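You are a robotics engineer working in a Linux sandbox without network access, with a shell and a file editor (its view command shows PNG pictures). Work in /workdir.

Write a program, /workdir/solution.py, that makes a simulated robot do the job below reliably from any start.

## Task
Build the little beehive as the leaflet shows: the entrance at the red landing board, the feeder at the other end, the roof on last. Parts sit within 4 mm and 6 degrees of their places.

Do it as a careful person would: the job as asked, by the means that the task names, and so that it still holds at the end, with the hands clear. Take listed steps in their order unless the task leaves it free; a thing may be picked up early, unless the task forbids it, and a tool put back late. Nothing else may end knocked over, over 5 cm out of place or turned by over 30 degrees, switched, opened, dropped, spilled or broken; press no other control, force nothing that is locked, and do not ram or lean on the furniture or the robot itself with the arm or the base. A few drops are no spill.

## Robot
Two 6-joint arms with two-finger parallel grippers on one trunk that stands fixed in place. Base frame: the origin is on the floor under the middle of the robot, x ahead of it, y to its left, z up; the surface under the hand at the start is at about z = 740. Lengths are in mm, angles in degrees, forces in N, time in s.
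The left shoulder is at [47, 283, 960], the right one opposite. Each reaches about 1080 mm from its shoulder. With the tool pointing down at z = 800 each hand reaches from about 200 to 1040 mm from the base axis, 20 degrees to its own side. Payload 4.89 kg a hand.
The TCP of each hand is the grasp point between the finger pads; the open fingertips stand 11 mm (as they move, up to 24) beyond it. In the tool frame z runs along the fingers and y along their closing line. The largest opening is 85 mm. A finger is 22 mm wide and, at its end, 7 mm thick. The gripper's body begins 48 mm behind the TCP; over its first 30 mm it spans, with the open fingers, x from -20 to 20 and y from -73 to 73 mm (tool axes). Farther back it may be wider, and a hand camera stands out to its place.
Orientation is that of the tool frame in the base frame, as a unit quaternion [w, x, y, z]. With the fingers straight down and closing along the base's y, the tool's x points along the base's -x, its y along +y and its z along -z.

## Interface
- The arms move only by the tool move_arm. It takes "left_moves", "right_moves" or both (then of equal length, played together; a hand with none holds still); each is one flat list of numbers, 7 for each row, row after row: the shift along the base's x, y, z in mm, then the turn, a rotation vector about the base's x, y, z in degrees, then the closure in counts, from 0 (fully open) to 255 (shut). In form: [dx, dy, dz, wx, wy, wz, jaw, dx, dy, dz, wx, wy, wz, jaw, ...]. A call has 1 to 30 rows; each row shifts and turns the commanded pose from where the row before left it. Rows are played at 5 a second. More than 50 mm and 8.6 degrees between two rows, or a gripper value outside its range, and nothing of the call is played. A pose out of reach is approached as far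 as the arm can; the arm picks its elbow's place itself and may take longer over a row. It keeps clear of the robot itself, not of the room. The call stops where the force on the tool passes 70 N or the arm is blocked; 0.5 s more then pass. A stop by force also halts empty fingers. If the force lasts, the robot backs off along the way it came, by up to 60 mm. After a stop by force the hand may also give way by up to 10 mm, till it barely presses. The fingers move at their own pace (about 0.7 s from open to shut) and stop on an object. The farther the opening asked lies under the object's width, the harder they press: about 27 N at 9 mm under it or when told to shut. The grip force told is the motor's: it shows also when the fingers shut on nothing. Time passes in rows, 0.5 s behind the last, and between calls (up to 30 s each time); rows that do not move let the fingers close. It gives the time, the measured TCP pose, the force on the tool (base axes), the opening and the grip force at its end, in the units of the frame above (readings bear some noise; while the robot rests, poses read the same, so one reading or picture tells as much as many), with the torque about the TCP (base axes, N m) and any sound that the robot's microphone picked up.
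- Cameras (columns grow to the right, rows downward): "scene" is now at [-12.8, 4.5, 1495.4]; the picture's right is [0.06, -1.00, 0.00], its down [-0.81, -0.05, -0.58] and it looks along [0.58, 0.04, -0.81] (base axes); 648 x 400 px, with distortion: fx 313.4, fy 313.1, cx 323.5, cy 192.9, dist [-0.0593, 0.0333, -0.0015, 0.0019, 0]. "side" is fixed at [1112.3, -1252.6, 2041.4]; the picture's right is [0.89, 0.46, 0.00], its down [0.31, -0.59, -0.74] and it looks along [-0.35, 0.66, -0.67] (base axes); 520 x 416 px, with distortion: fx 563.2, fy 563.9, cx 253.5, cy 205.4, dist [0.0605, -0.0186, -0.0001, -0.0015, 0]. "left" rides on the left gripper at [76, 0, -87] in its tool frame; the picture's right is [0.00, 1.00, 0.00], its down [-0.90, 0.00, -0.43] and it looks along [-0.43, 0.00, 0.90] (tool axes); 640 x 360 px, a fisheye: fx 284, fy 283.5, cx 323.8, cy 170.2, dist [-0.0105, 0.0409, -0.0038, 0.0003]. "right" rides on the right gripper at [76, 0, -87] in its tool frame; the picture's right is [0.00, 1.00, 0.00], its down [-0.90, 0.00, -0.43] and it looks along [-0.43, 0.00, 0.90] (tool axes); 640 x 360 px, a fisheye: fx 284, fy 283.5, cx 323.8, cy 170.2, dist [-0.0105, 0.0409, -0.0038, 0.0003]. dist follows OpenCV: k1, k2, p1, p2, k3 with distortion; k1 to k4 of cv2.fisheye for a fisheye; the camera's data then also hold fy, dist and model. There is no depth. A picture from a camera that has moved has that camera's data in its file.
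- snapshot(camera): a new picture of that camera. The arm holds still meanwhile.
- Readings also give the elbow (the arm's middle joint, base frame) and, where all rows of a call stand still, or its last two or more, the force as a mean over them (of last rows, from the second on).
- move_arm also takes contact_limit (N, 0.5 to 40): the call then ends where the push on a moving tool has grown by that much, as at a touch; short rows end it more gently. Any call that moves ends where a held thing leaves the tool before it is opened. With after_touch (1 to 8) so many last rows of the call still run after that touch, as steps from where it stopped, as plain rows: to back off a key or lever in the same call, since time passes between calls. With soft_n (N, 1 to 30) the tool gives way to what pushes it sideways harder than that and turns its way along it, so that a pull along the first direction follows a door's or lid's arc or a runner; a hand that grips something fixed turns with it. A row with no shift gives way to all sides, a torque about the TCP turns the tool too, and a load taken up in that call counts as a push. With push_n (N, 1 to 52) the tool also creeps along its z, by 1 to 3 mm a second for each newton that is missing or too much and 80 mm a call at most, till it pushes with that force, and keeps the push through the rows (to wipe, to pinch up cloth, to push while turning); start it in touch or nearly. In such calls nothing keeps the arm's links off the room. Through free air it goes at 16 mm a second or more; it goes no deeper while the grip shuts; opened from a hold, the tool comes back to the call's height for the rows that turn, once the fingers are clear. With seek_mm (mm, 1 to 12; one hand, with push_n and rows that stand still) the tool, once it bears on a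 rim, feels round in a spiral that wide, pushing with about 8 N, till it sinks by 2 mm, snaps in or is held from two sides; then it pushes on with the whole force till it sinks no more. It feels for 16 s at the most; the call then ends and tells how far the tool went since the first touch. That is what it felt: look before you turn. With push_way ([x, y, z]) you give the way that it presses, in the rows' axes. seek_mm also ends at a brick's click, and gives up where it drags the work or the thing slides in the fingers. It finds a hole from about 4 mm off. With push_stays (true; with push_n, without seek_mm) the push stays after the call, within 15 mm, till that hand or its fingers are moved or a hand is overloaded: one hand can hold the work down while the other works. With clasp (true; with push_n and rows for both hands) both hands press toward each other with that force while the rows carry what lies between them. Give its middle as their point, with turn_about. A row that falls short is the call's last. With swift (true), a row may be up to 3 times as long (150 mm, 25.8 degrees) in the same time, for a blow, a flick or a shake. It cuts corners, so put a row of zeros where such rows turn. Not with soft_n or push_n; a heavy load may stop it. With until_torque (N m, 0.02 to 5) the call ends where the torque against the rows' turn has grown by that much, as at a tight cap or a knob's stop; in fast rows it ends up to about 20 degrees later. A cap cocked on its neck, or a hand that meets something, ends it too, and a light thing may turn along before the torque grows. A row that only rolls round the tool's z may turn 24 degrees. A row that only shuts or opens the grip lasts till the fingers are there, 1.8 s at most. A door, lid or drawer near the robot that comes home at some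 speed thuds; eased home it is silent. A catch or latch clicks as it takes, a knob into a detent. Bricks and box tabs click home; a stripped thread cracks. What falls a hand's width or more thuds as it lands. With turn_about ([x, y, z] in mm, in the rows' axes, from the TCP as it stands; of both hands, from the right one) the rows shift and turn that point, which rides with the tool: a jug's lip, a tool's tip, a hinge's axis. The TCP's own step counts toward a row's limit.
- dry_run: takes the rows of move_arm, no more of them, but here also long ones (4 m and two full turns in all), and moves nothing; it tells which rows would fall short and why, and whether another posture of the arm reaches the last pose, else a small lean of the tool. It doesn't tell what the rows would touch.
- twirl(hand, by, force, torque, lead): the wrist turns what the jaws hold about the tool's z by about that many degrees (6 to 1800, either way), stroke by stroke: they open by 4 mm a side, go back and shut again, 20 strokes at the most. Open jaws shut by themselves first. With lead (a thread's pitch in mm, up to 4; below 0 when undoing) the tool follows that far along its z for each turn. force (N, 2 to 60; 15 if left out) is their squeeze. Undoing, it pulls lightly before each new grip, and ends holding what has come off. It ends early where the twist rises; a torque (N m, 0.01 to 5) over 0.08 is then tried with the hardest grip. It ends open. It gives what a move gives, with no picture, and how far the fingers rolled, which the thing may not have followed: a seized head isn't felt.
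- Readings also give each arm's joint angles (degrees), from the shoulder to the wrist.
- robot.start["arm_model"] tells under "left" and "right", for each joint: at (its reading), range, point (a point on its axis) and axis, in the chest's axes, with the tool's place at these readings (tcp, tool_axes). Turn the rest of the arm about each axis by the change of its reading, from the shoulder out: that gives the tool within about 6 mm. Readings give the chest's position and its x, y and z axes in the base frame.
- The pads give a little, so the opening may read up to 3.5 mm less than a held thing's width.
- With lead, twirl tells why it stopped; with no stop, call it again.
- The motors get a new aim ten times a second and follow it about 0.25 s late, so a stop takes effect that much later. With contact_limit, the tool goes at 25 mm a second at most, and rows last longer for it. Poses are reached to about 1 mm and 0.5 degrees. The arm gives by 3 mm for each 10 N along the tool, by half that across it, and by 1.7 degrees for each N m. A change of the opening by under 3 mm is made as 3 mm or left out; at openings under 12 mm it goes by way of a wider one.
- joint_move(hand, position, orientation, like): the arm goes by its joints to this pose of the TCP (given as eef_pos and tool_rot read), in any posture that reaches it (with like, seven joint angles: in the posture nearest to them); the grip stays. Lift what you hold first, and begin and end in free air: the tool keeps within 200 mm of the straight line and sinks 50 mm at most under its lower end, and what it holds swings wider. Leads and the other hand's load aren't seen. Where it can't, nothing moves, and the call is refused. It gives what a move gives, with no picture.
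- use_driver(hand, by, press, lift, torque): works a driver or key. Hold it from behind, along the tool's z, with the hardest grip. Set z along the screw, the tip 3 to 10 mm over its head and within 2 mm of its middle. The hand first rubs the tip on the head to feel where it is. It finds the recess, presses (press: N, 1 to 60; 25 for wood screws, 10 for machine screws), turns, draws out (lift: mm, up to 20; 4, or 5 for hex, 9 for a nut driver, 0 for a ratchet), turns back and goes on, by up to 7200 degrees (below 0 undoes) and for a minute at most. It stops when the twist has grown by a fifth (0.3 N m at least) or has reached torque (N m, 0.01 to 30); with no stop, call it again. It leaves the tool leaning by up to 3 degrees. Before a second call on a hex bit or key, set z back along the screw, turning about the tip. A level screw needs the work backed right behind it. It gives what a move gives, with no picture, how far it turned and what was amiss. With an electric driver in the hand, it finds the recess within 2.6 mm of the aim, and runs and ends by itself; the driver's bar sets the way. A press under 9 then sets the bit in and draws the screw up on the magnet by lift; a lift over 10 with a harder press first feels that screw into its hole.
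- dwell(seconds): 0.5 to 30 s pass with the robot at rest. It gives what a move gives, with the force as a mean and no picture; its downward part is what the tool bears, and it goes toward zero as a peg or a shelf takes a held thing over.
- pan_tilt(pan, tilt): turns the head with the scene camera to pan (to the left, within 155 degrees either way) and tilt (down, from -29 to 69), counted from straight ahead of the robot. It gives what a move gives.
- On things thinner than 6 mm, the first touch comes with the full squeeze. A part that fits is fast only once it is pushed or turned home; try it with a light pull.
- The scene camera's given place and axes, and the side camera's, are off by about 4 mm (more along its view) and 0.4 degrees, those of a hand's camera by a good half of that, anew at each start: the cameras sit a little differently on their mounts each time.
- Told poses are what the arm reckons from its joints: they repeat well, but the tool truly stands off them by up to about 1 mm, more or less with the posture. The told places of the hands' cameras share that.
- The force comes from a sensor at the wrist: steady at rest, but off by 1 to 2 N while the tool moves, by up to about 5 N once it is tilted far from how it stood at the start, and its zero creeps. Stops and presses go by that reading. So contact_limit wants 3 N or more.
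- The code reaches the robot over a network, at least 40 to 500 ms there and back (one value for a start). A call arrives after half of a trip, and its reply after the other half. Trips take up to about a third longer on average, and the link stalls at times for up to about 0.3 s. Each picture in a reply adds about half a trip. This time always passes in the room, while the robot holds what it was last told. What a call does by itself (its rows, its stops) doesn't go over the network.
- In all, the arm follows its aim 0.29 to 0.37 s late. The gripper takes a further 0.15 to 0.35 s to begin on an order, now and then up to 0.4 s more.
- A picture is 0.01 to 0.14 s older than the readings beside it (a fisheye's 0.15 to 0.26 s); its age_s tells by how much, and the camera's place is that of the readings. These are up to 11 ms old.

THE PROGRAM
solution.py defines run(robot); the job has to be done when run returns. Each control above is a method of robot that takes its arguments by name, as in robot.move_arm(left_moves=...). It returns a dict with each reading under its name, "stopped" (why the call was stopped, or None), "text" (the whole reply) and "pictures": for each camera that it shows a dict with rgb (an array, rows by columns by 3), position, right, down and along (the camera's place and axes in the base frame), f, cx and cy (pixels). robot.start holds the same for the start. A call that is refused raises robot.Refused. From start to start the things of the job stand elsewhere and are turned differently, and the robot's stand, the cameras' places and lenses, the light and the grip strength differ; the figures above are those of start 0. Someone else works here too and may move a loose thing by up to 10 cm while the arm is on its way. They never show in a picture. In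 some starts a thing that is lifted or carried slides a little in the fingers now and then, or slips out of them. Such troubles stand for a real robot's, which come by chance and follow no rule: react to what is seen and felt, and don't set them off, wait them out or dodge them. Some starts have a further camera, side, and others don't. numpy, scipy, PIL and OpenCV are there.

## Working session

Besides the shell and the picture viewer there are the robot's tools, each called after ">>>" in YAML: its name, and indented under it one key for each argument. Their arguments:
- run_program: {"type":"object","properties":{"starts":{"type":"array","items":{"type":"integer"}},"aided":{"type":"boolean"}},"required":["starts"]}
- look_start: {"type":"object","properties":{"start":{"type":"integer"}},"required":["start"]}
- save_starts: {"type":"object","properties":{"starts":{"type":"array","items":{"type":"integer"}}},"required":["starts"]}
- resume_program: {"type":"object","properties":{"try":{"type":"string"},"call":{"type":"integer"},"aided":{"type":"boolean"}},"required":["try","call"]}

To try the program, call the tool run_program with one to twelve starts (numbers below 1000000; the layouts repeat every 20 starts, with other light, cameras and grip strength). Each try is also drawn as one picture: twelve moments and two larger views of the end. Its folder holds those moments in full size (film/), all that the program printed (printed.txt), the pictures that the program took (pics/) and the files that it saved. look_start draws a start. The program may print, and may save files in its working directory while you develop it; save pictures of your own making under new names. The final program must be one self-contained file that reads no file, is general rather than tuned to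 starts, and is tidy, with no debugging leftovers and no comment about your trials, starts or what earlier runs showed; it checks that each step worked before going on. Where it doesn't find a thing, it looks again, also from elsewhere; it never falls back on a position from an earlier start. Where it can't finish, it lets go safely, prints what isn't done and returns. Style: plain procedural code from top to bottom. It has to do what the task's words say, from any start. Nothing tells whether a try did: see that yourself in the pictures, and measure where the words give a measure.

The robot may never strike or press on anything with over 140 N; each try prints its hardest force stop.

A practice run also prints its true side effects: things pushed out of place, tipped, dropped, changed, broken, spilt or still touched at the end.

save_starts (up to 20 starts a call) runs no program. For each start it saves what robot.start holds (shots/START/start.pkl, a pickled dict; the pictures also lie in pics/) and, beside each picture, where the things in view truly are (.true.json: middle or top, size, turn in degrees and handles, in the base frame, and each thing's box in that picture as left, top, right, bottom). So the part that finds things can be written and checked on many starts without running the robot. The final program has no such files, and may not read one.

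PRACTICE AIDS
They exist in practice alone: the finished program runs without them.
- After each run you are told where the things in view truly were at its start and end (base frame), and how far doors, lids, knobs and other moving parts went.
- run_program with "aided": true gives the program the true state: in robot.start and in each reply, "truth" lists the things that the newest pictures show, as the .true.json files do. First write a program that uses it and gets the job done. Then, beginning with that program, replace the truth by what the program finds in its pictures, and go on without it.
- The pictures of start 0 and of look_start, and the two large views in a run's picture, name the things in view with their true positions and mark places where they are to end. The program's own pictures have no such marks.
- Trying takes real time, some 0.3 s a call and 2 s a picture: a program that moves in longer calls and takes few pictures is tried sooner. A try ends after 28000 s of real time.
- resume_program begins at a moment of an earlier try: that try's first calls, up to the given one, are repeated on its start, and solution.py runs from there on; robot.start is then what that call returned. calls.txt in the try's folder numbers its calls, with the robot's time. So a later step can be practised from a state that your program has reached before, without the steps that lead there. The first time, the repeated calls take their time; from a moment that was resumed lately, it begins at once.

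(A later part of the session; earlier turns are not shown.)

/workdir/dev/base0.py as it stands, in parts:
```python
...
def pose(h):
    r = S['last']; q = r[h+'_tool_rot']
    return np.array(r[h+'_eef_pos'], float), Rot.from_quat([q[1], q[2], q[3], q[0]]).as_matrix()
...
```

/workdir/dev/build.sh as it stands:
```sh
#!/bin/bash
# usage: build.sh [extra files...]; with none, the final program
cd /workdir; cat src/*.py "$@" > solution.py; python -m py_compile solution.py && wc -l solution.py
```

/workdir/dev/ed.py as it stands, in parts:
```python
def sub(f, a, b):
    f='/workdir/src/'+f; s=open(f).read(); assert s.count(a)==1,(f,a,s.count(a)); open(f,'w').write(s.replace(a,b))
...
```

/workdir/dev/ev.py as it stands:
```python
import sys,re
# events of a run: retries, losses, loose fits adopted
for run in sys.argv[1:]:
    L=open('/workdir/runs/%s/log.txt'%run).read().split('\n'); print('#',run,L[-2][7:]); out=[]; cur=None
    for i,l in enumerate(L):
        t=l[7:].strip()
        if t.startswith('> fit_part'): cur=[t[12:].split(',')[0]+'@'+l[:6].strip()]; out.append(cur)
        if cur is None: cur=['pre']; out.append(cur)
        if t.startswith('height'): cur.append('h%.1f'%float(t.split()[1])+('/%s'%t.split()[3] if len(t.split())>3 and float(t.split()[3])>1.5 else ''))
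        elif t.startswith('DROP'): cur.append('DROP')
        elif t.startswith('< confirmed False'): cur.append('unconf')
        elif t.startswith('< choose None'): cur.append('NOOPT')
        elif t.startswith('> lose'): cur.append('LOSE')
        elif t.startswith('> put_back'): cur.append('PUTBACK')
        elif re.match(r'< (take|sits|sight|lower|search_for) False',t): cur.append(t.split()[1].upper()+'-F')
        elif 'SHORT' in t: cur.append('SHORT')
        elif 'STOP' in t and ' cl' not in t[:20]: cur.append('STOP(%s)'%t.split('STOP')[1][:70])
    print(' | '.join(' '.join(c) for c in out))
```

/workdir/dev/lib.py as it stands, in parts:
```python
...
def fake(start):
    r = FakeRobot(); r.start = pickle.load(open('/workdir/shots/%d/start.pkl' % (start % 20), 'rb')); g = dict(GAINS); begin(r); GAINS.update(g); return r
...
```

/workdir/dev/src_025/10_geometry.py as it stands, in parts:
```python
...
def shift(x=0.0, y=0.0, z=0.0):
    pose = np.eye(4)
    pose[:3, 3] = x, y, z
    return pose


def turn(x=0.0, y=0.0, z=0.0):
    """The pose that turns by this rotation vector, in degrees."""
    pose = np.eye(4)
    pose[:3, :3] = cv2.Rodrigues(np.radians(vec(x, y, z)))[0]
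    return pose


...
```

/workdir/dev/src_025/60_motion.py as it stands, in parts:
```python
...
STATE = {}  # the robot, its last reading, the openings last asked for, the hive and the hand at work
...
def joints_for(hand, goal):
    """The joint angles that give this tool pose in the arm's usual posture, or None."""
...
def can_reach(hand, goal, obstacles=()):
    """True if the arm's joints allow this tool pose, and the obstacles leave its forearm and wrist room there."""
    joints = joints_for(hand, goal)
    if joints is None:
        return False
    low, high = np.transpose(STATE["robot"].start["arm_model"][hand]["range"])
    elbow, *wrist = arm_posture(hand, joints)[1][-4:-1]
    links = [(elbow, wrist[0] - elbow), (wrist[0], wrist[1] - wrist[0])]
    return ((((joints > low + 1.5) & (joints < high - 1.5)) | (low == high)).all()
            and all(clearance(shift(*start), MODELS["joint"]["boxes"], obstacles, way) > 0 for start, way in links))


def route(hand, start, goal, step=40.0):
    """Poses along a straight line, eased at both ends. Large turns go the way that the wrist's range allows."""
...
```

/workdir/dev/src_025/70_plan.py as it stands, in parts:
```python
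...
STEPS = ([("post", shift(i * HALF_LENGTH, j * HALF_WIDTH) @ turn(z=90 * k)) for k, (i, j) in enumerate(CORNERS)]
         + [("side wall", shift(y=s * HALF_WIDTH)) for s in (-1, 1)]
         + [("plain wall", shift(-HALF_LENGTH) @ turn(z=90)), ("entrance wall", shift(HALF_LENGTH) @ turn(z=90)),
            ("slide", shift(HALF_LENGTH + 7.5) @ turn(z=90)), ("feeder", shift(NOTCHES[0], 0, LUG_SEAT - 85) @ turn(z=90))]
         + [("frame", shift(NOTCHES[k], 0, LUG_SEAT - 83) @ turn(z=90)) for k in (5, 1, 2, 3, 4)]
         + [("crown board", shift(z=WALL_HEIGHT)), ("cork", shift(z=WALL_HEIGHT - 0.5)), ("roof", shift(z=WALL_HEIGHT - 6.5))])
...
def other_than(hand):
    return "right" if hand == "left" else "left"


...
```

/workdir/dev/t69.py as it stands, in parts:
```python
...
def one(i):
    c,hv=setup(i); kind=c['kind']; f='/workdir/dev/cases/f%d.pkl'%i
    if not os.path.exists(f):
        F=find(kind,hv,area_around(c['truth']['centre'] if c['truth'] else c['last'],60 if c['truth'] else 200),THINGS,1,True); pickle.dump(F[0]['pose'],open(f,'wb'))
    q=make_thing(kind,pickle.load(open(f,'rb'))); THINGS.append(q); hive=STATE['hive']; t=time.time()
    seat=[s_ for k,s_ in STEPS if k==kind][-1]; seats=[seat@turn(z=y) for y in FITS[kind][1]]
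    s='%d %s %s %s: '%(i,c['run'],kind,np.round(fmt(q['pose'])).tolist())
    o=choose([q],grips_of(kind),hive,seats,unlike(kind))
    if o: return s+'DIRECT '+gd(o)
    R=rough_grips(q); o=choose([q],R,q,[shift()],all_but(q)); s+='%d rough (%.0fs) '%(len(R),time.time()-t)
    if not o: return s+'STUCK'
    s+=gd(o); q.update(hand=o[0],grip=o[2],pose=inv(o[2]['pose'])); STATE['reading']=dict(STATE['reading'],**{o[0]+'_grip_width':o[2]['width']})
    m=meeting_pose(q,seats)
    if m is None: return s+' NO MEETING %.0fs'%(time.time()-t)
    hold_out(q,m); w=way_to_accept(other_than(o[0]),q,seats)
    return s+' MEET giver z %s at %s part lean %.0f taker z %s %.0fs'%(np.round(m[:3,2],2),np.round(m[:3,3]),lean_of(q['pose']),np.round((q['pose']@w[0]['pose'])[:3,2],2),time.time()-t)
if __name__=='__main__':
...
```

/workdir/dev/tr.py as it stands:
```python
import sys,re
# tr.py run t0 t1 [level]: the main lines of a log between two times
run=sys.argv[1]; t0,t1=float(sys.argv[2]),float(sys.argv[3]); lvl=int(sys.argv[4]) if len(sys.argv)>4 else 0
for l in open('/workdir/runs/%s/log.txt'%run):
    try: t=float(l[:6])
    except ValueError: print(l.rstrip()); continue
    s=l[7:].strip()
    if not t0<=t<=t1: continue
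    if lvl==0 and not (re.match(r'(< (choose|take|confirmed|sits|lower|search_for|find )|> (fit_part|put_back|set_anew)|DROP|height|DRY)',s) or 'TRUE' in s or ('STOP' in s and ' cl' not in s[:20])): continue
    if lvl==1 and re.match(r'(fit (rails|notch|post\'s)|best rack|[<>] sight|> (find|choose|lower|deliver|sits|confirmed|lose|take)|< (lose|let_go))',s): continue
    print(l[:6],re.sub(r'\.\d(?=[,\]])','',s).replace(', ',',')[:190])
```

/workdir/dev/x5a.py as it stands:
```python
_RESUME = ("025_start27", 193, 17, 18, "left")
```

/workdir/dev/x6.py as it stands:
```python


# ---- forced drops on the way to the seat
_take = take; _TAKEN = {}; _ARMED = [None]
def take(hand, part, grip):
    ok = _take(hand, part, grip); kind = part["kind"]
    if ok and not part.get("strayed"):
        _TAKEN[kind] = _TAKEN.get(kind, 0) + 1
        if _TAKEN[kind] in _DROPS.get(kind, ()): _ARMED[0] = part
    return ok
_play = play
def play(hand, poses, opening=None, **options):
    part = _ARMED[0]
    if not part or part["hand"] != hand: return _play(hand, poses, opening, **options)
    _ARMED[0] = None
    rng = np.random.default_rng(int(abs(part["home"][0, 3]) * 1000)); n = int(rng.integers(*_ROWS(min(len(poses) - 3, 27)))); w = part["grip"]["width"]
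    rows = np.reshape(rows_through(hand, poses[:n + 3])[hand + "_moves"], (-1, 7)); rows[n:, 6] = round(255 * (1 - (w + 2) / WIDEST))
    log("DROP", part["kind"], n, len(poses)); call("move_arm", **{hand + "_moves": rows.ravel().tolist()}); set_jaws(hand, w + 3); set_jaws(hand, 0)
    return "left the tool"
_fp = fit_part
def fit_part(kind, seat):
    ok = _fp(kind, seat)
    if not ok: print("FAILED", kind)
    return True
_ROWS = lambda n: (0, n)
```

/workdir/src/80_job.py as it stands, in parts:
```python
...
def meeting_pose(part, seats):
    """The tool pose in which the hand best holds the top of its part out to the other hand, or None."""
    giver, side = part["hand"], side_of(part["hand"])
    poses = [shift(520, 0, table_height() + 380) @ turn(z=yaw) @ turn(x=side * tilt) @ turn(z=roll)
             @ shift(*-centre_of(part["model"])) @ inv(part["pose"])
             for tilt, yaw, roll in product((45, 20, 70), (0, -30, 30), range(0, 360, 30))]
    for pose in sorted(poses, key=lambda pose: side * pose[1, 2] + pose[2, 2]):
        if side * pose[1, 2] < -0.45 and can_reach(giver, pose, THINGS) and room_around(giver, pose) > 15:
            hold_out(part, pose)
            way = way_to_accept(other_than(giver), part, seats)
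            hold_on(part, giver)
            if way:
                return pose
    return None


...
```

View /workdir/runs/026_start27/film.png

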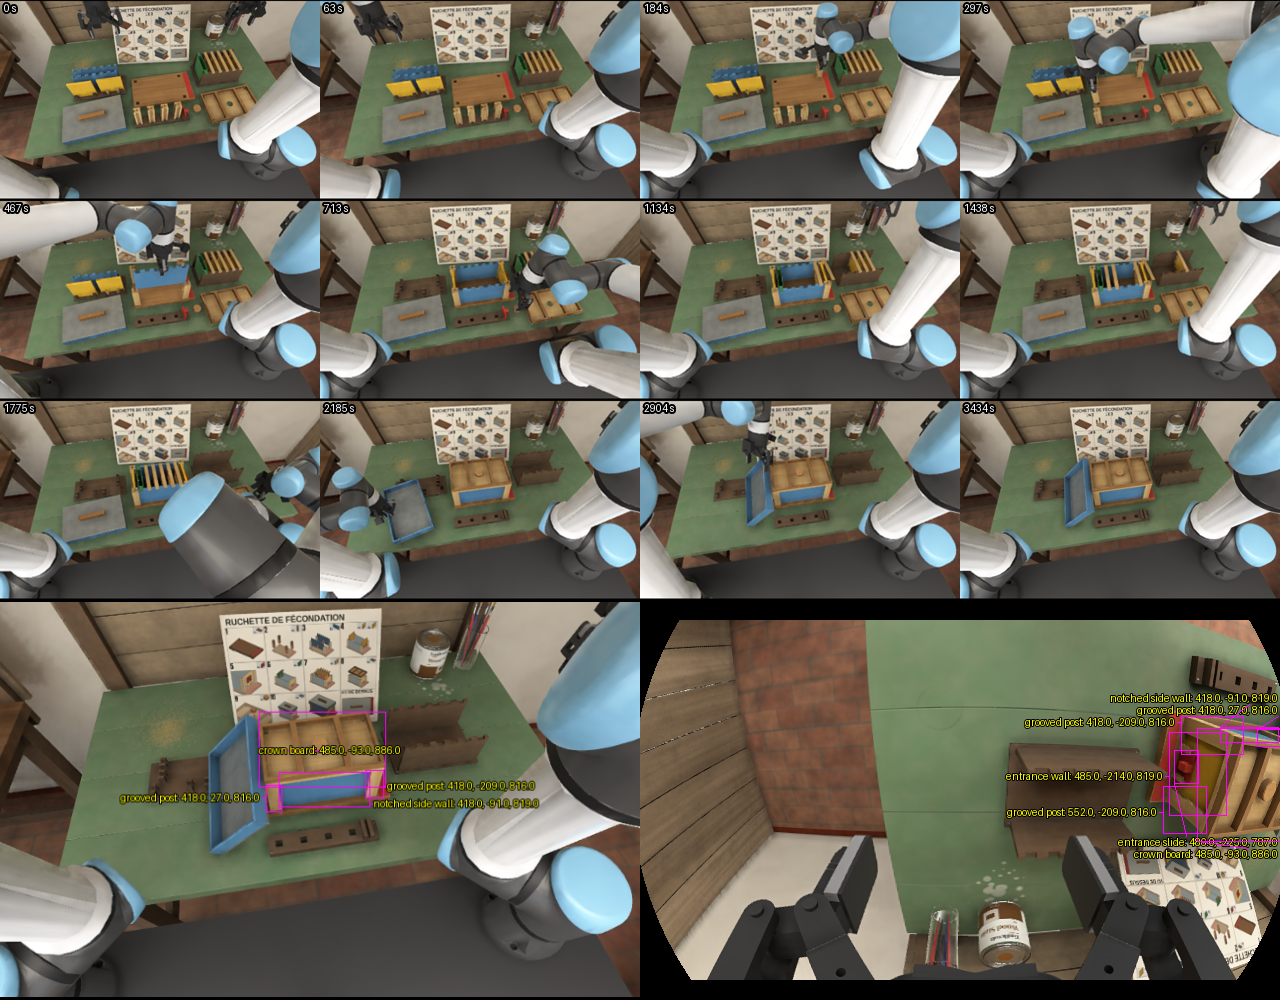

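```bash
cd /workdir; python dev/ev.py 026_start27; grep -n "SHORT\|STOP" runs/026_start27/log.txt | grep -v " cl" | cut -c1-420 | head -12; python - <<'E'
exec(open('/workdir/dev/lib.py').read())
r=fake(7); m=r.start['arm_model']['left']; print(m['at'],m['range']); print(np.round(m['point']).tolist(), np.round(m['axis'],2).tolist())
P=shift(594,12,1068); P[:3,:3]=Rotation.from_euler('xyz',[-53,54,-149],degrees=True).as_matrix(); print(P[:3,2],joints_for('left',P))
S=shift(389,350,1068)@turn(z=15)@turn(y=-3)@turn(x=179)@turn(z=180); print(joints_for('left',S))
for p in route('left',S,P,45): print(joints_for('left',p))
E
```

```text
# 026_start27  END real 4633 cpu 1627
pre LOSE | roof@2030.7 NOOPT SHORT PUTBACK NOOPT SHORT PUTBACK NOOPT STOP( row 15 (left hand): the held thing left the tool; the commanded pose ) LOSE NOOPT SHORT PUTBACK SHORT STOP( row 7 (left hand): the arm was blocked; the commanded pose is now the) NOOPT NOOPT NOOPT NOOPT LOSE SHORT SHORT SHORT SHORT SHORT SHORT SHORT SHORT SHORT SHORT unconf SEARCH_FOR-F unconf unconf NOOPT SHORT PUTBACK NOOPT SHORT PUTBACK NOOPT SHORT PUTBACK
64:2115.0    . 30 l 30  [562.4, 65.3, 1067.3] err [-32.1, 52.5, -0.9] [17.1, 7.8, -3.6] F [0.0, -0.1, -1.3] [0.46, -0.28, 0.04] w 7.3 24.0 SHORT out of reach, approached as far as the arm can: row 27 (row 27: joint 6 at its end (1 is at the shoulder); short by 17.0 mm and 6.0 degrees) right_eef_pos: [429.9, -600.2, 1079.0] right_tool_rot: [-0.
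111:2196.9    . 52 l 30  [563.3, 66.5, 1069.6] err [-31.4, 53.3, 0.9] [17.1, 7.8, -3.8] F [-0.1, 0.8, -2.2] [0.45, -0.26, 0.12] w 7.3 24.0 SHORT out of reach, approached as far as the arm can: row 27 (row 27: joint 6 at its end (1 is at the shoulder); short by 16.0 mm and 5.0 degrees) right_eef_pos: [429.9, -600.9, 1079.6] right_tool_rot: [0.0
159:2276.3    . 75 l 30  [452.9, 248.2, 1068.9] err [-142.1, 234.4, 0.0] [72.0, 46.6, 17.9] F [-1.2, 1.0, 0.8] [-0.03, -0.13, 0.12] w 0.0 18.0 STOP row 15 (left hand): the held thing left the tool; the commanded pose is now the measured one heard: thud
223:2433.5    . 105 l 30  [564.6, 92.6, 1068.9] err [-27.0, 71.5, 0.2] [15.7, 10.0, 0.0] F [-0.2, 0.4, -1.3] [0.53, -0.24, 0.07] w 7.3 24.0 SHORT out of reach, approached as far as the arm can: row 27 (row 27: joint 6 at its end (1 is at the shoulder); short by 11.0 mm and 3.0 degrees) right_eef_pos: [429.8, -600.4, 1078.9] right_tool_rot: [0.0
225:2435.7     . 106 l 29  [555.7, 113.6, 1068.8] err [132.0, -344.4, 182.5] [-55.6, -68.8, -58.5] F [-0.6, 0.8, -1.7] [0.48, -0.2, 0.11] w 7.3 24.0 SHORT out of reach, approached as far as the arm can: row 2 (row 2: the arm can't take that pose from this posture; short by 10.0 mm and 3.0 degrees) right_eef_pos: [429.8, -600.3, 1078.9] right_tool_rot: [
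229:2448.8      . 109 l 7  [534.9, 167.7, 1022.4] err [17.0, -40.8, -5.6] [-0.4, 0.2, -0.0] F [-1.1, 1.1, 1.9] [0.27, 0.06, 0.13] w 11.2 0.0 STOP row 7 (left hand): the arm was blocked; the commanded pose is now the measured one
244:2458.6     . 111 l 25  [505.7, 147.6, 1056.5] err [14.4, 8.8, -2.8] [-25.9, -14.2, -18.8] F [-1.3, 1.5, 0.7] [-0.1, -0.14, 0.07] w 85.1 0.0 SHORT out of reach, approached as far as the arm can: row 16 (row 16: joint 4 at its end (1 is at the shoulder); short by 2.0 mm and 4.0 degrees) right_eef_pos: [429.6, -600.5, 1078.9] right_tool_rot: [0.00
245:2460.3     . 112 l 15  [503.1, 146.6, 1056.0] err [11.8, 7.8, -3.3] [-28.9, 2.0, 46.9] F [-0.3, 0.7, 0.2] [-0.04, -0.04, 0.03] w 85.1 0.0 SHORT out of reach, approached as far as the arm can: row 3 (row 3: joint 4 at its end (1 is at the shoulder); short by 2.0 mm and 3.0 degrees) right_eef_pos: [429.6, -600.4, 1078.9] right_tool_rot: [0.001,
246:2462.0     . 113 l 23  [502.2, 145.7, 1057.6] err [10.9, 6.9, -1.7] [-26.5, 19.4, 112.4] F [-1.0, 0.9, 0.3] [-0.05, -0.11, 0.06] w 85.1 0.0 SHORT out of reach, approached as far as the arm can: row 3 (row 3: joint 4 at its end (1 is at the shoulder); short by 2.0 mm and 7.0 degrees) right_eef_pos: [429.7, -600.4, 1079.0] right_tool_rot: [0.001,
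249:2476.0     . 114 l 12  [499.4, 149.0, 1058.4] err [84.5, -140.6, -0.9] [-22.6, -15.5, -24.3] F [-0.8, 1.0, 0.4] [-0.07, -0.1, 0.03] w 85.1 0.0 SHORT out of reach, approached as far as the arm can: row 2 (row 2: joint 4 at its end (1 is at the shoulder); short by 8.0 mm and 2.0 degrees) right_eef_pos: [429.7, -600.5, 1078.9] right_tool_rot: [0.001,
250:2477.8     . 115 l 14  [494.5, 156.9, 1057.1] err [79.6, -132.7, -2.2] [-26.5, -0.8, 42.6] F [-0.8, 0.8, 0.0] [-0.05, -0.11, 0.06] w 85.1 0.0 SHORT out of reach, approached as far as the arm can: row 3 (row 3: joint 4 at its end (1 is at the shoulder); short by 19.0 mm and 6.0 degrees) right_eef_pos: [429.7, -600.4, 1078.9] right_tool_rot: [0.001
251:2479.5     . 116 l 22  [488.6, 164.6, 1057.0] err [73.7, -125.0, -2.3] [-25.5, 13.5, 105.0] F [-0.7, 0.5, -0.4] [-0.03, -0.11, 0.04] w 85.1 0.0 SHORT out of reach, approached as far as the arm can: row 3 (row 3: joint 4 at its end (1 is at the shoulder); short by 5.0 mm and 4.0 degrees) right_eef_pos: [429.7, -600.4, 1079.0] right_tool_rot: [0.001,
[18.05, 11.59, 0.0, 97.63, 109.28, 90.26, 17.75] [[-170.0, 170.0], [-95.0, 112.0], [0.0, 0.0], [2.0, 164.0], [-66.0, 273.0], [-170.0, 170.0], [-175.0, 175.0]]
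[[60.0, 420.0, 0.0], [17.0, 289.0, 0.0], [17.0, 289.0, 0.0], [139.0, 387.0, 416.0], [491.0, 272.0, 287.0], [452.0, 151.0, 287.0], [547.0, 121.0, 187.0]] [[0.0, 0.0, -1.0], [0.31, 0.95, 0.0], [0.0, 0.0, 0.0], [0.31, 0.95, 0.0], [-0.31, -0.95, 0.0], [0.95, -0.31, 0.0], [-0.0, -0.0, 1.0]]
[-0.01 -0.94  0.35] [  5.03  31.66   0.   112.67 132.21 -21.21 -72.85]
[-12.12 -27.5    0.   122.27  97.81  89.15   2.88]
[-12.56 -26.93   0.   121.92  97.63  86.47   0.21]
[-13.36 -25.64   0.   121.32  97.26  81.15  -5.06]
[-14.04 -24.18   0.   120.82  96.89  75.9  -10.28]
[-14.57 -22.55   0.   120.43  96.53  70.7  -15.44]
[-14.92 -20.74   0.   120.11  96.21  65.58 -20.55]
[-15.08 -18.76   0.   119.87  95.92  60.5  -25.64]
[-15.05 -16.6    0.   119.66  95.66  55.48 -30.71]
[-14.83 -14.27   0.   119.48  95.43  50.49 -35.79]
[-14.42 -11.78   0.   119.27  95.1   45.51 -40.97]
[-13.8   -9.11   0.   119.04  94.83  40.55 -46.16]
[-13.    -6.29   0.   118.71  94.33  35.58 -51.56]
[-12.01  -3.33   0.   118.24  93.51  30.6  -57.26]
[-10.85  -0.24   0.   117.54  92.07  25.6  -63.46]
[ -9.51   2.98   0.   116.48  89.5   20.58 -70.57]
[ -8.     6.37   0.   114.77  84.65  15.59 -79.53]
[ -6.34  10.18   0.   111.54  74.21  10.74 -93.04]
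[  -4.52   16.3     0.    103.74   47.84    6.54 -120.29]
[  -2.56   31.15    0.     87.78   -8.32    5.31 -178.  ]
[ -0.46  28.     0.   118.08 159.16  -8.62 -40.45]
[  1.75  28.27   0.   116.12 141.91 -13.56 -58.91]
[  4.07  30.52   0.   113.71 134.14 -18.96 -69.56]
[  5.03  31.66   0.   112.67 132.21 -21.21 -72.85]
```

```bash
cd /workdir; cat > /tmp/e7.py <<'E'
exec(open('/workdir/dev/ed.py').read())
sub('60_motion.py','''    low, high = np.transpose(STATE["robot"].start["arm_model"][hand]["range"])
''','''    low, high = np.transpose(STATE["robot"].start["arm_model"][hand]["range"])
    low[-2], high[-2] = 15, 165  # a straight wrist would flip over
''')
sub('80_job.py','product((45, 20, 70), (0, -30, 30), range(0, 360, 30))','product((45, 20, 70), (0, -30, 30, -60, 60), range(0, 360, 30))')
sub('80_job.py','''        if side * pose[1, 2] < -0.45 and''','''        if side * pose[1, 2] < -0.4 and''')
E
python /tmp/e7.py; python - <<'E'
s=open('/workdir/dev/t69.py').read()
s=s.replace("    return s+' MEET giver","    s+=' J '+str(np.round(joints_for(o[0],m)))+str(np.round(joints_for(other_than(o[0]),q['pose']@w[0]['pose'])))\n    return s+' MEET giver")
open('/workdir/dev/t69.py','w').write(s)
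E
timeout 570 python dev/t69.py 107 108 0 111 83 101 2>&1 | tail -20; timeout 400 python dev/t62.py
```

```text
107 025_start27 roof [413.0, 267.0, 802.0, 179.0, -3.0, 15.0]: 64 rough (1s) left tilt 3 w7 d24 cost 6.1 pads [-0.0, -86.0, 12.0]  J [   9.   52.    0.   69.  -14.   29. -131.][ 10.   2.   0. 129. 192.  44.  68.] MEET giver z [-0.47 -0.81  0.34] at [ 519.   -1. 1028.] part lean 70 taker z [ 0.47  0.81 -0.34] 1s
108 025_start31 feeder [456.0, 110.0, 813.0, -1.0, -74.0, -64.0]: 316 rough (6s) left tilt 16 w9 d14 cost 8.3 pads [65.0, -0.0, 89.0]  J [  10.    0.    0.   93.  104.   46. -165.][ 10.   2.   0.  99. 111.  46. -77.] MEET giver z [-0.   -0.71 -0.71] at [ 520.   28. 1208.] part lean 45 taker z [-0.    0.71 -0.71] 6s
0 016_start42 feeder [723.0, -394.0, 752.0, 90.0, 0.0, 103.0]: 72 rough (1s) right tilt 0 w9 d14 cost 7.6 pads [-64.0, 1.0, 90.0]  J [ 14.  12.   0.  88. 113.  47.  19.][ 11.   2.   0. 100. 113.  46.  16.] MEET giver z [ 0.    0.71 -0.71] at [ 584.   17. 1163.] part lean 45 taker z [ 0.   -0.71 -0.71] 1s
111 025_start33 frame [587.0, 81.0, 746.0, 90.0, -0.0, 12.0]: 88 rough (2s) left tilt 1 w7 d4 cost 10.0 pads [47.0, 5.0, 44.0]  J [ 10.   8.   0.  95. 113.  46. -76.][  9.   1.   0. 100. 110.  46.  13.] MEET giver z [ 0.   -0.71 -0.71] at [ 568.   21. 1138.] part lean 45 taker z [ 0.    0.71 -0.71] 2s
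83 024_start27 post [375.0, -153.0, 756.0, -172.0, 90.0, 100.0]: 80 rough (2s) right tilt 0 w28 d4 cost 9.4 pads [-12.0, 0.0, 55.0]  J [ 11.   2.   0. 101. 114.  46. -74.][ 10.   1.   0. 101. 112.  46. -76.] MEET giver z [ 0.    0.71 -0.71] at [ 520.  -21. 1147.] part lean 45 taker z [-0.   -0.71 -0.71] 3s
101 025_start24 post [667.0, -88.0, 780.0, -90.0, 1.0, 176.0]: 80 rough (2s) right tilt 1 w27 d14 cost 4.1 pads [-0.0, -7.0, 8.0]  J [  8.   2.   0. 106. 116.  46. 101.][ 10.   1.   0. 101. 112.  46. -76.] MEET giver z [-0.    0.71 -0.71] at [ 520.  -48. 1106.] part lean 45 taker z [ 0.   -0.71 -0.71] 3s
0 post lean 75: 80 grips 2s l tilt 18  w28 d8 play 5.0 at [  0. -10.   8.] cost 5.2 | giver z [-0.  -0.7 -0.7] taker z [ 0.   0.7 -0.7] d40 gap 43 3s
10 plain wall lean 86: 75 grips 2s l tilt 39 slant w10 d32 play 14.5 at [50. -0. 16.] cost 16.3 | giver z [-0.5 -0.8  0.3] taker z [ 0.5  0.8 -0.3] d42 gap 38 2s
11 side wall lean 111: 471 grips 8s l tilt 41 slant w10 d32 play 14.5 at [94.  0. 50.] cost 17.1 | giver z [-0.  -0.7 -0.7] taker z [ 0.   0.7 -0.7] d42 gap 59 8s
15 post lean 90: 80 grips 2s STUCK
17 entrance wall lean 74: DIRECT l tilt 74
27 plain wall lean 86: 75 grips 2s r tilt 35 slant w10 d32 play 14.5 at [43.  0. 55.] cost 15.2 | giver z [ 0.   0.7 -0.7] taker z [ 0.  -0.7 -0.7] d42 gap 17 2s
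34 entrance wall lean 92: DIRECT r tilt 92
45 post lean 101: 80 grips 2s l tilt 17  w28 d14 play 5.0 at [ 7.  0. 55.] cost 4.7 | giver z [-0.  -0.7 -0.7] taker z [-0.   0.7 -0.7] d40 gap 5 2s
54 entrance wall lean 86: 57 grips 2s l tilt 35 slant w10 d32 play 14.5 at [43.  0. 61.] cost 15.8 | giver z [-0.  -0.7 -0.7] taker z [ 0.   0.7 -0.7] d42 gap 17 2s
61 entrance wall lean 86: DIRECT r tilt 86
65 plain wall lean 87: DIRECT l tilt 87
66 post lean 15: 0 grips 1s STUCK
67 side wall lean 89: DIRECT l tilt 89
68 side wall lean 69: DIRECT l tilt 69
69 side wall lean 91: DIRECT l tilt 91
70 side wall lean 28: DIRECT l tilt 28
8 post lean 97: 80 grips 2s l tilt 12  w28 d8 play 5.0 at [  0. -10.   8.] cost 5.2 | giver z [-0.  -0.7 -0.7] taker z [ 0.   0.7 -0.7] d40 gap 43 2smultiprocessing.pool.RemoteTraceback: 
"""
Traceback (most recent call last):
  File "/workdir/dev/t62.py", line 20, in one
    c,T=pickle.load(open(f,'rb')); fake(int(c[0].split('start')[1])); THINGS[:]=T; STATE['hive']=[t for t in THINGS if t['kind']=='floor'][0]; q=THINGS[-1]
    ^^^
ValueError: too many values to unpack (expected 2)
"""

The above exception was the direct cause of the following exception:

Traceback (most recent call last):
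  File "/workdir/dev/t62.py", line 25, in <module>
    for s in P.imap(one,sorted(glob.glob('/workdir/dev/cases/*.pkl')),1): print(s,flush=True)
             ~~~~~~^^^^^^^^^^^^^^^^^^^^^^^^^^^^^^^^^^^^^^^^^^^^^^^^^^^^^
ValueError: too many values to unpack (expected 2)
```

```bash
cd /workdir; sed -i "s#cases/\*.pkl#cases/case*.pkl#" dev/t62.py; cat > dev/x7.py <<'E'


# ---- stop at the second mishap
class _Stop(Exception): pass
_ho2 = hand_over; _LOSSES = [0]; _lose2 = lose
def hand_over(*a):
    r = _ho2(*a)
    if r is None: raise _Stop()
    return r
def lose(part):
    _LOSSES[0] += 1
    if _LOSSES[0] > _MAXLOSS: raise _Stop()
    _lose2(part)
_sf2 = search_for
def search_for(*a):
    if not _sf2(*a): raise _Stop()
    return True
_bh2 = build_hive
def build_hive():
    try: return _bh2()
    except _Stop: return [("stopped", 0)]
_MAXLOSS = 1
E
dev/build.sh dev/tail.py dev/x5.py dev/x5a.py dev/x7.py
```

```text
1876 solution.py
```

>>> resume_program:
  try: "025_start27"
  call: 647
  aided: true

```text
start 27: the program ran to its end; ended at 2214 s after 61 calls; force stops 0; side effects: none; picture: runs/027_start27/film.png
truly, at the start (base frame, mm): grooved post middle [320.0, 30.0, 810.0], turned -90.0 degrees; grooved post middle [320.0, -28.0, 810.0], turned -90.0 degrees; grooved post middle [320.0, -86.0, 810.0], turned -90.0 degrees; grooved post middle [320.0, -144.0, 810.0], turned -90.0 degrees; notched side wall middle [602.0, 218.0, 803.0], turned -90.0 degrees; notched side wall middle [560.0, 218.0, 803.0], turned -90.0 degrees; plain end wall middle [518.0, 288.0, 803.0], turned -90.0 degrees; entrance wall middle [513.0, 148.0, 803.0], turned -90.0 degrees; entrance slide middle [320.0, -186.0, 781.0], turned 0.0 degrees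; syrup feeder middle [552.0, -325.0, 799.0], turned -90.0 degrees; comb frame middle [552.0, -361.0, 800.0], turned -90.0 degrees; comb frame middle [552.0, -397.0, 800.0], turned -90.0 degrees; comb frame middle [552.0, -433.0, 800.0], turned -90.0 degrees; comb frame middle [552.0, -469.0, 800.0], turned -90.0 degrees; comb frame middle [552.0, -505.0, 800.0], turned -90.0 degrees; crown board middle [346.0, -427.0, 752.0], turned -87.0 degrees
truly, at the end (base frame, mm): grooved post middle [418.0, -208.0, 815.0], turned -180.0 degrees; grooved post middle [419.0, 29.0, 815.0], turned 90.0 degrees; grooved post middle [553.0, 28.0, 815.0], turned 0.0 degrees; grooved post middle [552.0, -208.0, 815.0], turned -93.0 degrees; notched side wall middle [419.0, -89.0, 819.0], turned 90.0 degrees; notched side wall middle [553.0, -90.0, 819.0], turned 90.0 degrees; plain end wall middle [486.0, 28.0, 819.0], turned 0.0 degrees; entrance wall middle [485.0, -212.0, 819.0], turned 0.0 degrees; entrance slide middle [486.0, -224.0, 787.0], turned 0.0 degrees; crown board middle [485.0, -91.0, 886.0], turned -91.0 degrees; cork bung middle [485.0, -91.0, 885.0], turned -111.0 degrees; hive roof middle [485.0, -89.0, 898.0], turned 89.0 degrees
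The hive is built.
```

```bash
cd /workdir; tail -1 runs/027_start27/log.txt; python dev/tr.py 027_start27 2108 2300 1 | cut -c1-170 | grep -v "fit roof" | head -70
```

```text
2213.5  END real 385 cpu 141
2114.2 . 30 l 30  [486,84,1028] err [-0,-0,0] [-0,-0,-0] F [2,-0,-2] [0.19,-0.19,-0.16] w 6.9 24.0
2117.5 . 31 l 11  [517,-1,1028] err [-1,0,-0] [0,0,0] F [1,-0,-1] [0.29,-0,-0.17] w 6.9 24.0
2117.5 > accept (right,roof[532,23,1109,70,0,-29]m0.47,([0,0,103,0,0,0],[0,0,103,0,0,180]))
2121.0 . 32 r 23  [420,-380,1142] err [12,-255,0] [-37,26,-25] F [-1,-0,3] [-0.04,0.14,0.13] w 85.1 0.0 SHORT out of reach,approached as far as the arm can: row 12 (row 1
2126.8 . 33 r 23  [420,-105,1205] err [0,-0,-0] [-0,-0,0] F [-1,-2,3] [-0.06,0.11,0.14] w 85.1 0.0
2126.8 LOOK 211 right
2132.3 . 35 r 19  [478,-138,1205] err [-0,0,0] [-0,0,-0] F [-1,-3,2] [-0.05,-0.02,-0.05] w 85.1 0.0
2132.3 LOOK 212 right
2147.7 . 37 r 28  [484,-64,1145] err [0,-0,-0] [-0,0,0] F [-0,-3,4] [-0.36,0.26,0.16] w 85.1 0.0
2147.7 > grasp (right,roof[535,24,1108,70,0,-29]m0.47,grip[-0,0,63,180,0,180])
2147.7 LOOK 213 right
2151.1 . 39 r 4  [485,-64,1145] err [0,0,0] [-0,-0,-0] F [-0,-3,4] [-0.32,0.24,0.14] w 33.7 0.0
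2152.9 . 40 r 4  [493,-45,1138] err [-0,0,-0] [0,0,-0] F [-0,-3,3] [-0.26,0.21,0.17] w 33.7 0.0
2156.0 . 41 r 10 cl6 [505,-27,1130] err [0,-0,0] [-0,-0,0] F [-0,-3,4] [-0,0.21,0.15] w 33.7 0.0
2158.4 . 42 r 4  [504,-27,1130] err [-0,0,-0] [-0,0,-0] F [-1,-3,3] [-0,0.24,0.05] w 20.1 24.0
2158.4 < grasp True roof[0,0,64,180,0,180]m0.50
2158.4 < accept [0,0,103,0,0,180]
2160.7 . 43 l 4  [517,-1,1028] err [0,0,-0] [-0,0,-0] F [1,0,1] [0,-0.19,-0.07] w 16.8 0.0
2163.3 . 44 l 8  [559,71,998] err [0,-0,0] [-0,0,-0] F [1,-0,3] [0.39,-0.28,-0.16] w 16.8 0.0
2163.3 > park (left)
2170.4 . 45 l 30  [432,592,1079] err [-0,0,0] [-0,0,0] F [0,0,0] [-0.02,0,0.01] w 16.8 0.0
2171.7 . 46 l 1  [429,600,1079] err [-0,0,-0] [-0,0,-0] F [-0,1,-0] [-0.11,-0.05,0.02] w 16.8 0.0
2171.7 < park True
2171.7 < hand_over [0,0,103,0,0,180]
2179.7 . 47 r 30  [484,-90,991] err [-0,-0,0] [0,0,-0] F [0,0,1] [-0.15,0,0.08] w 20.1 24.0
2181.3 . 48 r 3  [485,-89,992] err [0,0,0] [-0,-0,-0] F [-0,-0,1] [-0.01,-0.03,0.07] w 20.1 24.0
2181.3 LOOK 214 right TRUE hive roof off [-0,0,1] yaw -0.4 tilt 0
2181.3 best roof right 1 d [0,0,-0,-0,-0,-0] sup 0.50
2181.3 best roof right 5 d [0,0,-0,-0,-0,-0] sup 0.52
2181.3 best roof right 4 d [1,0,-0,-0,0,-0] sup 0.57
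2181.3 best floor  1 d [0,-0,0,0,-0,-0] sup 0.00
2181.3 best floor  1 d [0,-0,0,0,-0,-0] sup 0.00
2185.0 . 50 r 7 cl8 [485,-90,972] err [0,-0,-0] [0,-0,0] F [-0,0,1] [-0,-0.03,0.08] w 20.1 23.0
2185.0 LOOK 215 right TRUE hive roof off [-0,0,1] yaw 0.3 tilt 0
2185.0 best roof right 1 d [0,0,0,-0,-0,-0] sup 0.50
2185.0 best roof right 5 d [0,-0,-0,0,0,0] sup 0.50
2185.0 best roof right 4 d [1,0,-0,-0,0,0] sup 0.54
2185.0 best floor  1 d [0,-0,0,0,-0,-0] sup 0.00
2185.0 best floor  1 d [0,-0,0,0,-0,-0] sup 0.00
2188.6 . 52 r 6 cl8 [485,-89,964] err [-0,0,-0] [-0,0,-0] F [0,0,0] [-0,0.02,0.07] w 20.1 24.0
2192.5 . 53 r 14 cl8 [485,-89,951] err [-0,0,0] [-0,-0,-0] F [0,0,0] [-0.06,-0.01,0.07] w 20.1 24.0
2192.5 LOOK 216 right TRUE hive roof off [0,-0,1] yaw -0.2 tilt 0
2192.5 best roof right 1 d [0,0,-0,-0,-0,0] sup 0.43
2192.5 best roof right 5 d [0,-0,-0,0,0,0] sup 0.42
2192.5 best roof right 4 d [1,0,-0,-0,0,0] sup 0.48
2192.5 best floor  1 d [0,-0,0,0,-0,-0] sup 0.00
2192.5 best floor  1 d [0,-0,0,0,-0,-0] sup 0.00
2192.5 height 20.77 lean 0.3
2195.8 . 55 r 6 cl10 [485,-90,934] err [-0,-0,-0] [0,0,-0] F [0,0,1] [-0.09,-0.06,0] w 20.1 24.0
2198.2 . 56 r 7 cl10 [485,-89,931] err [-0,0,3] [-0,-0,-0] F [-1,-0,5] [0,0.06,0.11] w 20.1 24.0
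2198.2 height 0.57 lean 0.1
2198.2 < lower True
2198.2 > let_go (roof[-0,0,64,179,0,-179]m0.50)
2202.0 . 57 r 4  [485,-89,930] err [0,0,-0] [-0,0,0] F [-0,0,0] [-0.08,-0.04,0.08] w 24.4 0.0
2204.5 . 58 r 7  [485,-89,973] err [-0,-0,-2] [-0,0,0] F [-0,0,0] [-0.09,-0.12,0.08] w 24.8 0.0
2207.2 . 59 r 4  [485,-89,973] err [0,0,-0] [-0,0,0] F [-0,0,0] [-0.12,-0.11,0.06] w 85.1 0.0
2207.2 LOOK 217 right
2207.2 best floor  1 d [0,-0,0,0,-0,-0] sup 0.00
2207.2 best floor  1 d [0,-0,0,0,-0,-0] sup 0.00
2207.2 best roof  1 d [0,-0,0,-0,-0,-0] sup 0.57
2207.2 best roof  18 d [1,0,-0,0,0,0] sup 0.59
2207.2 < sits True roof[484,-89,867,-0,-0,89]m0.57
2207.2 < deliver True
2207.2 < fit_part True
2207.2 > park (right)
2213.5 . 61 r 19  [429,-601,1078] err [-0,-1,-0] [0,0,0] F [0,0,0] [-0.12,0.06,0.07] w 84.8 0.0
2213.5 < park True
2213.5 END real 385 cpu 141
```

View /workdir/runs/027_start27/film.png

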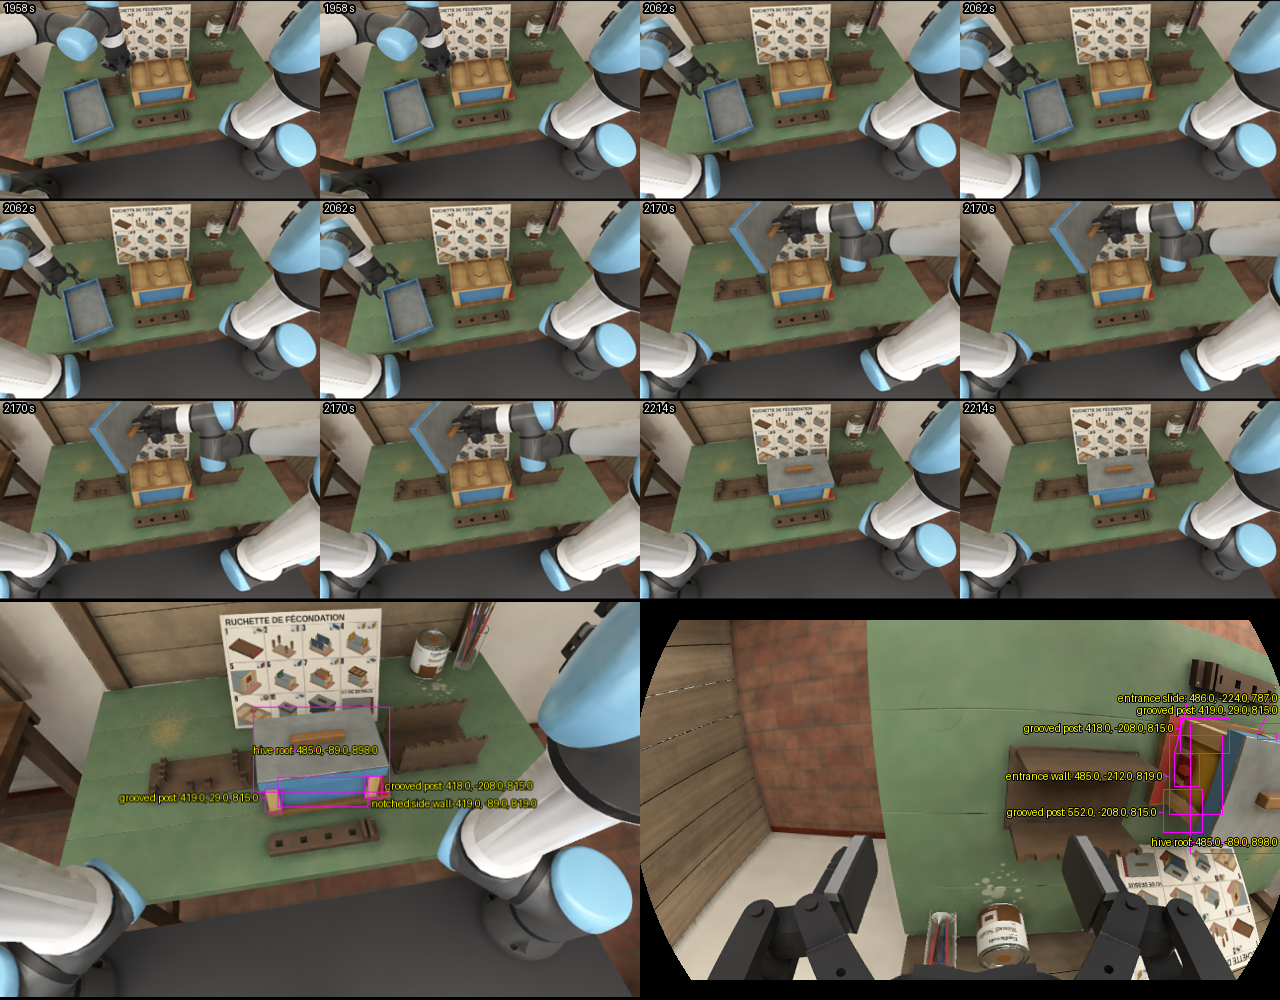

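```bash
cd /workdir; grep -h "SHORT" runs/027_start27/log.txt | cut -c100-330; cp -r src dev/src_027; cat >> dev/x7.py <<'E'
_cf2 = confirmed; _CONF = [0]; _fd2 = find
def confirmed(*a):
    _CONF[0] += 1
    if _CONF[0] > 5: raise _Stop()
    r = _cf2(*a)
    if r: _CONF[0] = 0
    return r
E
cat > dev/x6b.py <<'E'
_DROPS = {"post": (2,), "side wall": (2,), "plain wall": (1,), "entrance wall": (1,)}; STEPS = STEPS[:8]; _MAXLOSS = 6; _ROWS = lambda n: (n // 3, n)
E
dev/build.sh dev/tail.py dev/x6.py dev/x7.py dev/x6b.py
```

```text
 -0.7, 3.1] [-0.04, 0.14, 0.13] w 85.1 0.0 SHORT out of reach, approached as far as the arm can: row 12 (row 12: the arm would meet the robot's body; short by 20.0 mm and 4.0 degrees) right joints allow a turn about the tool's z of
1885 solution.py
```

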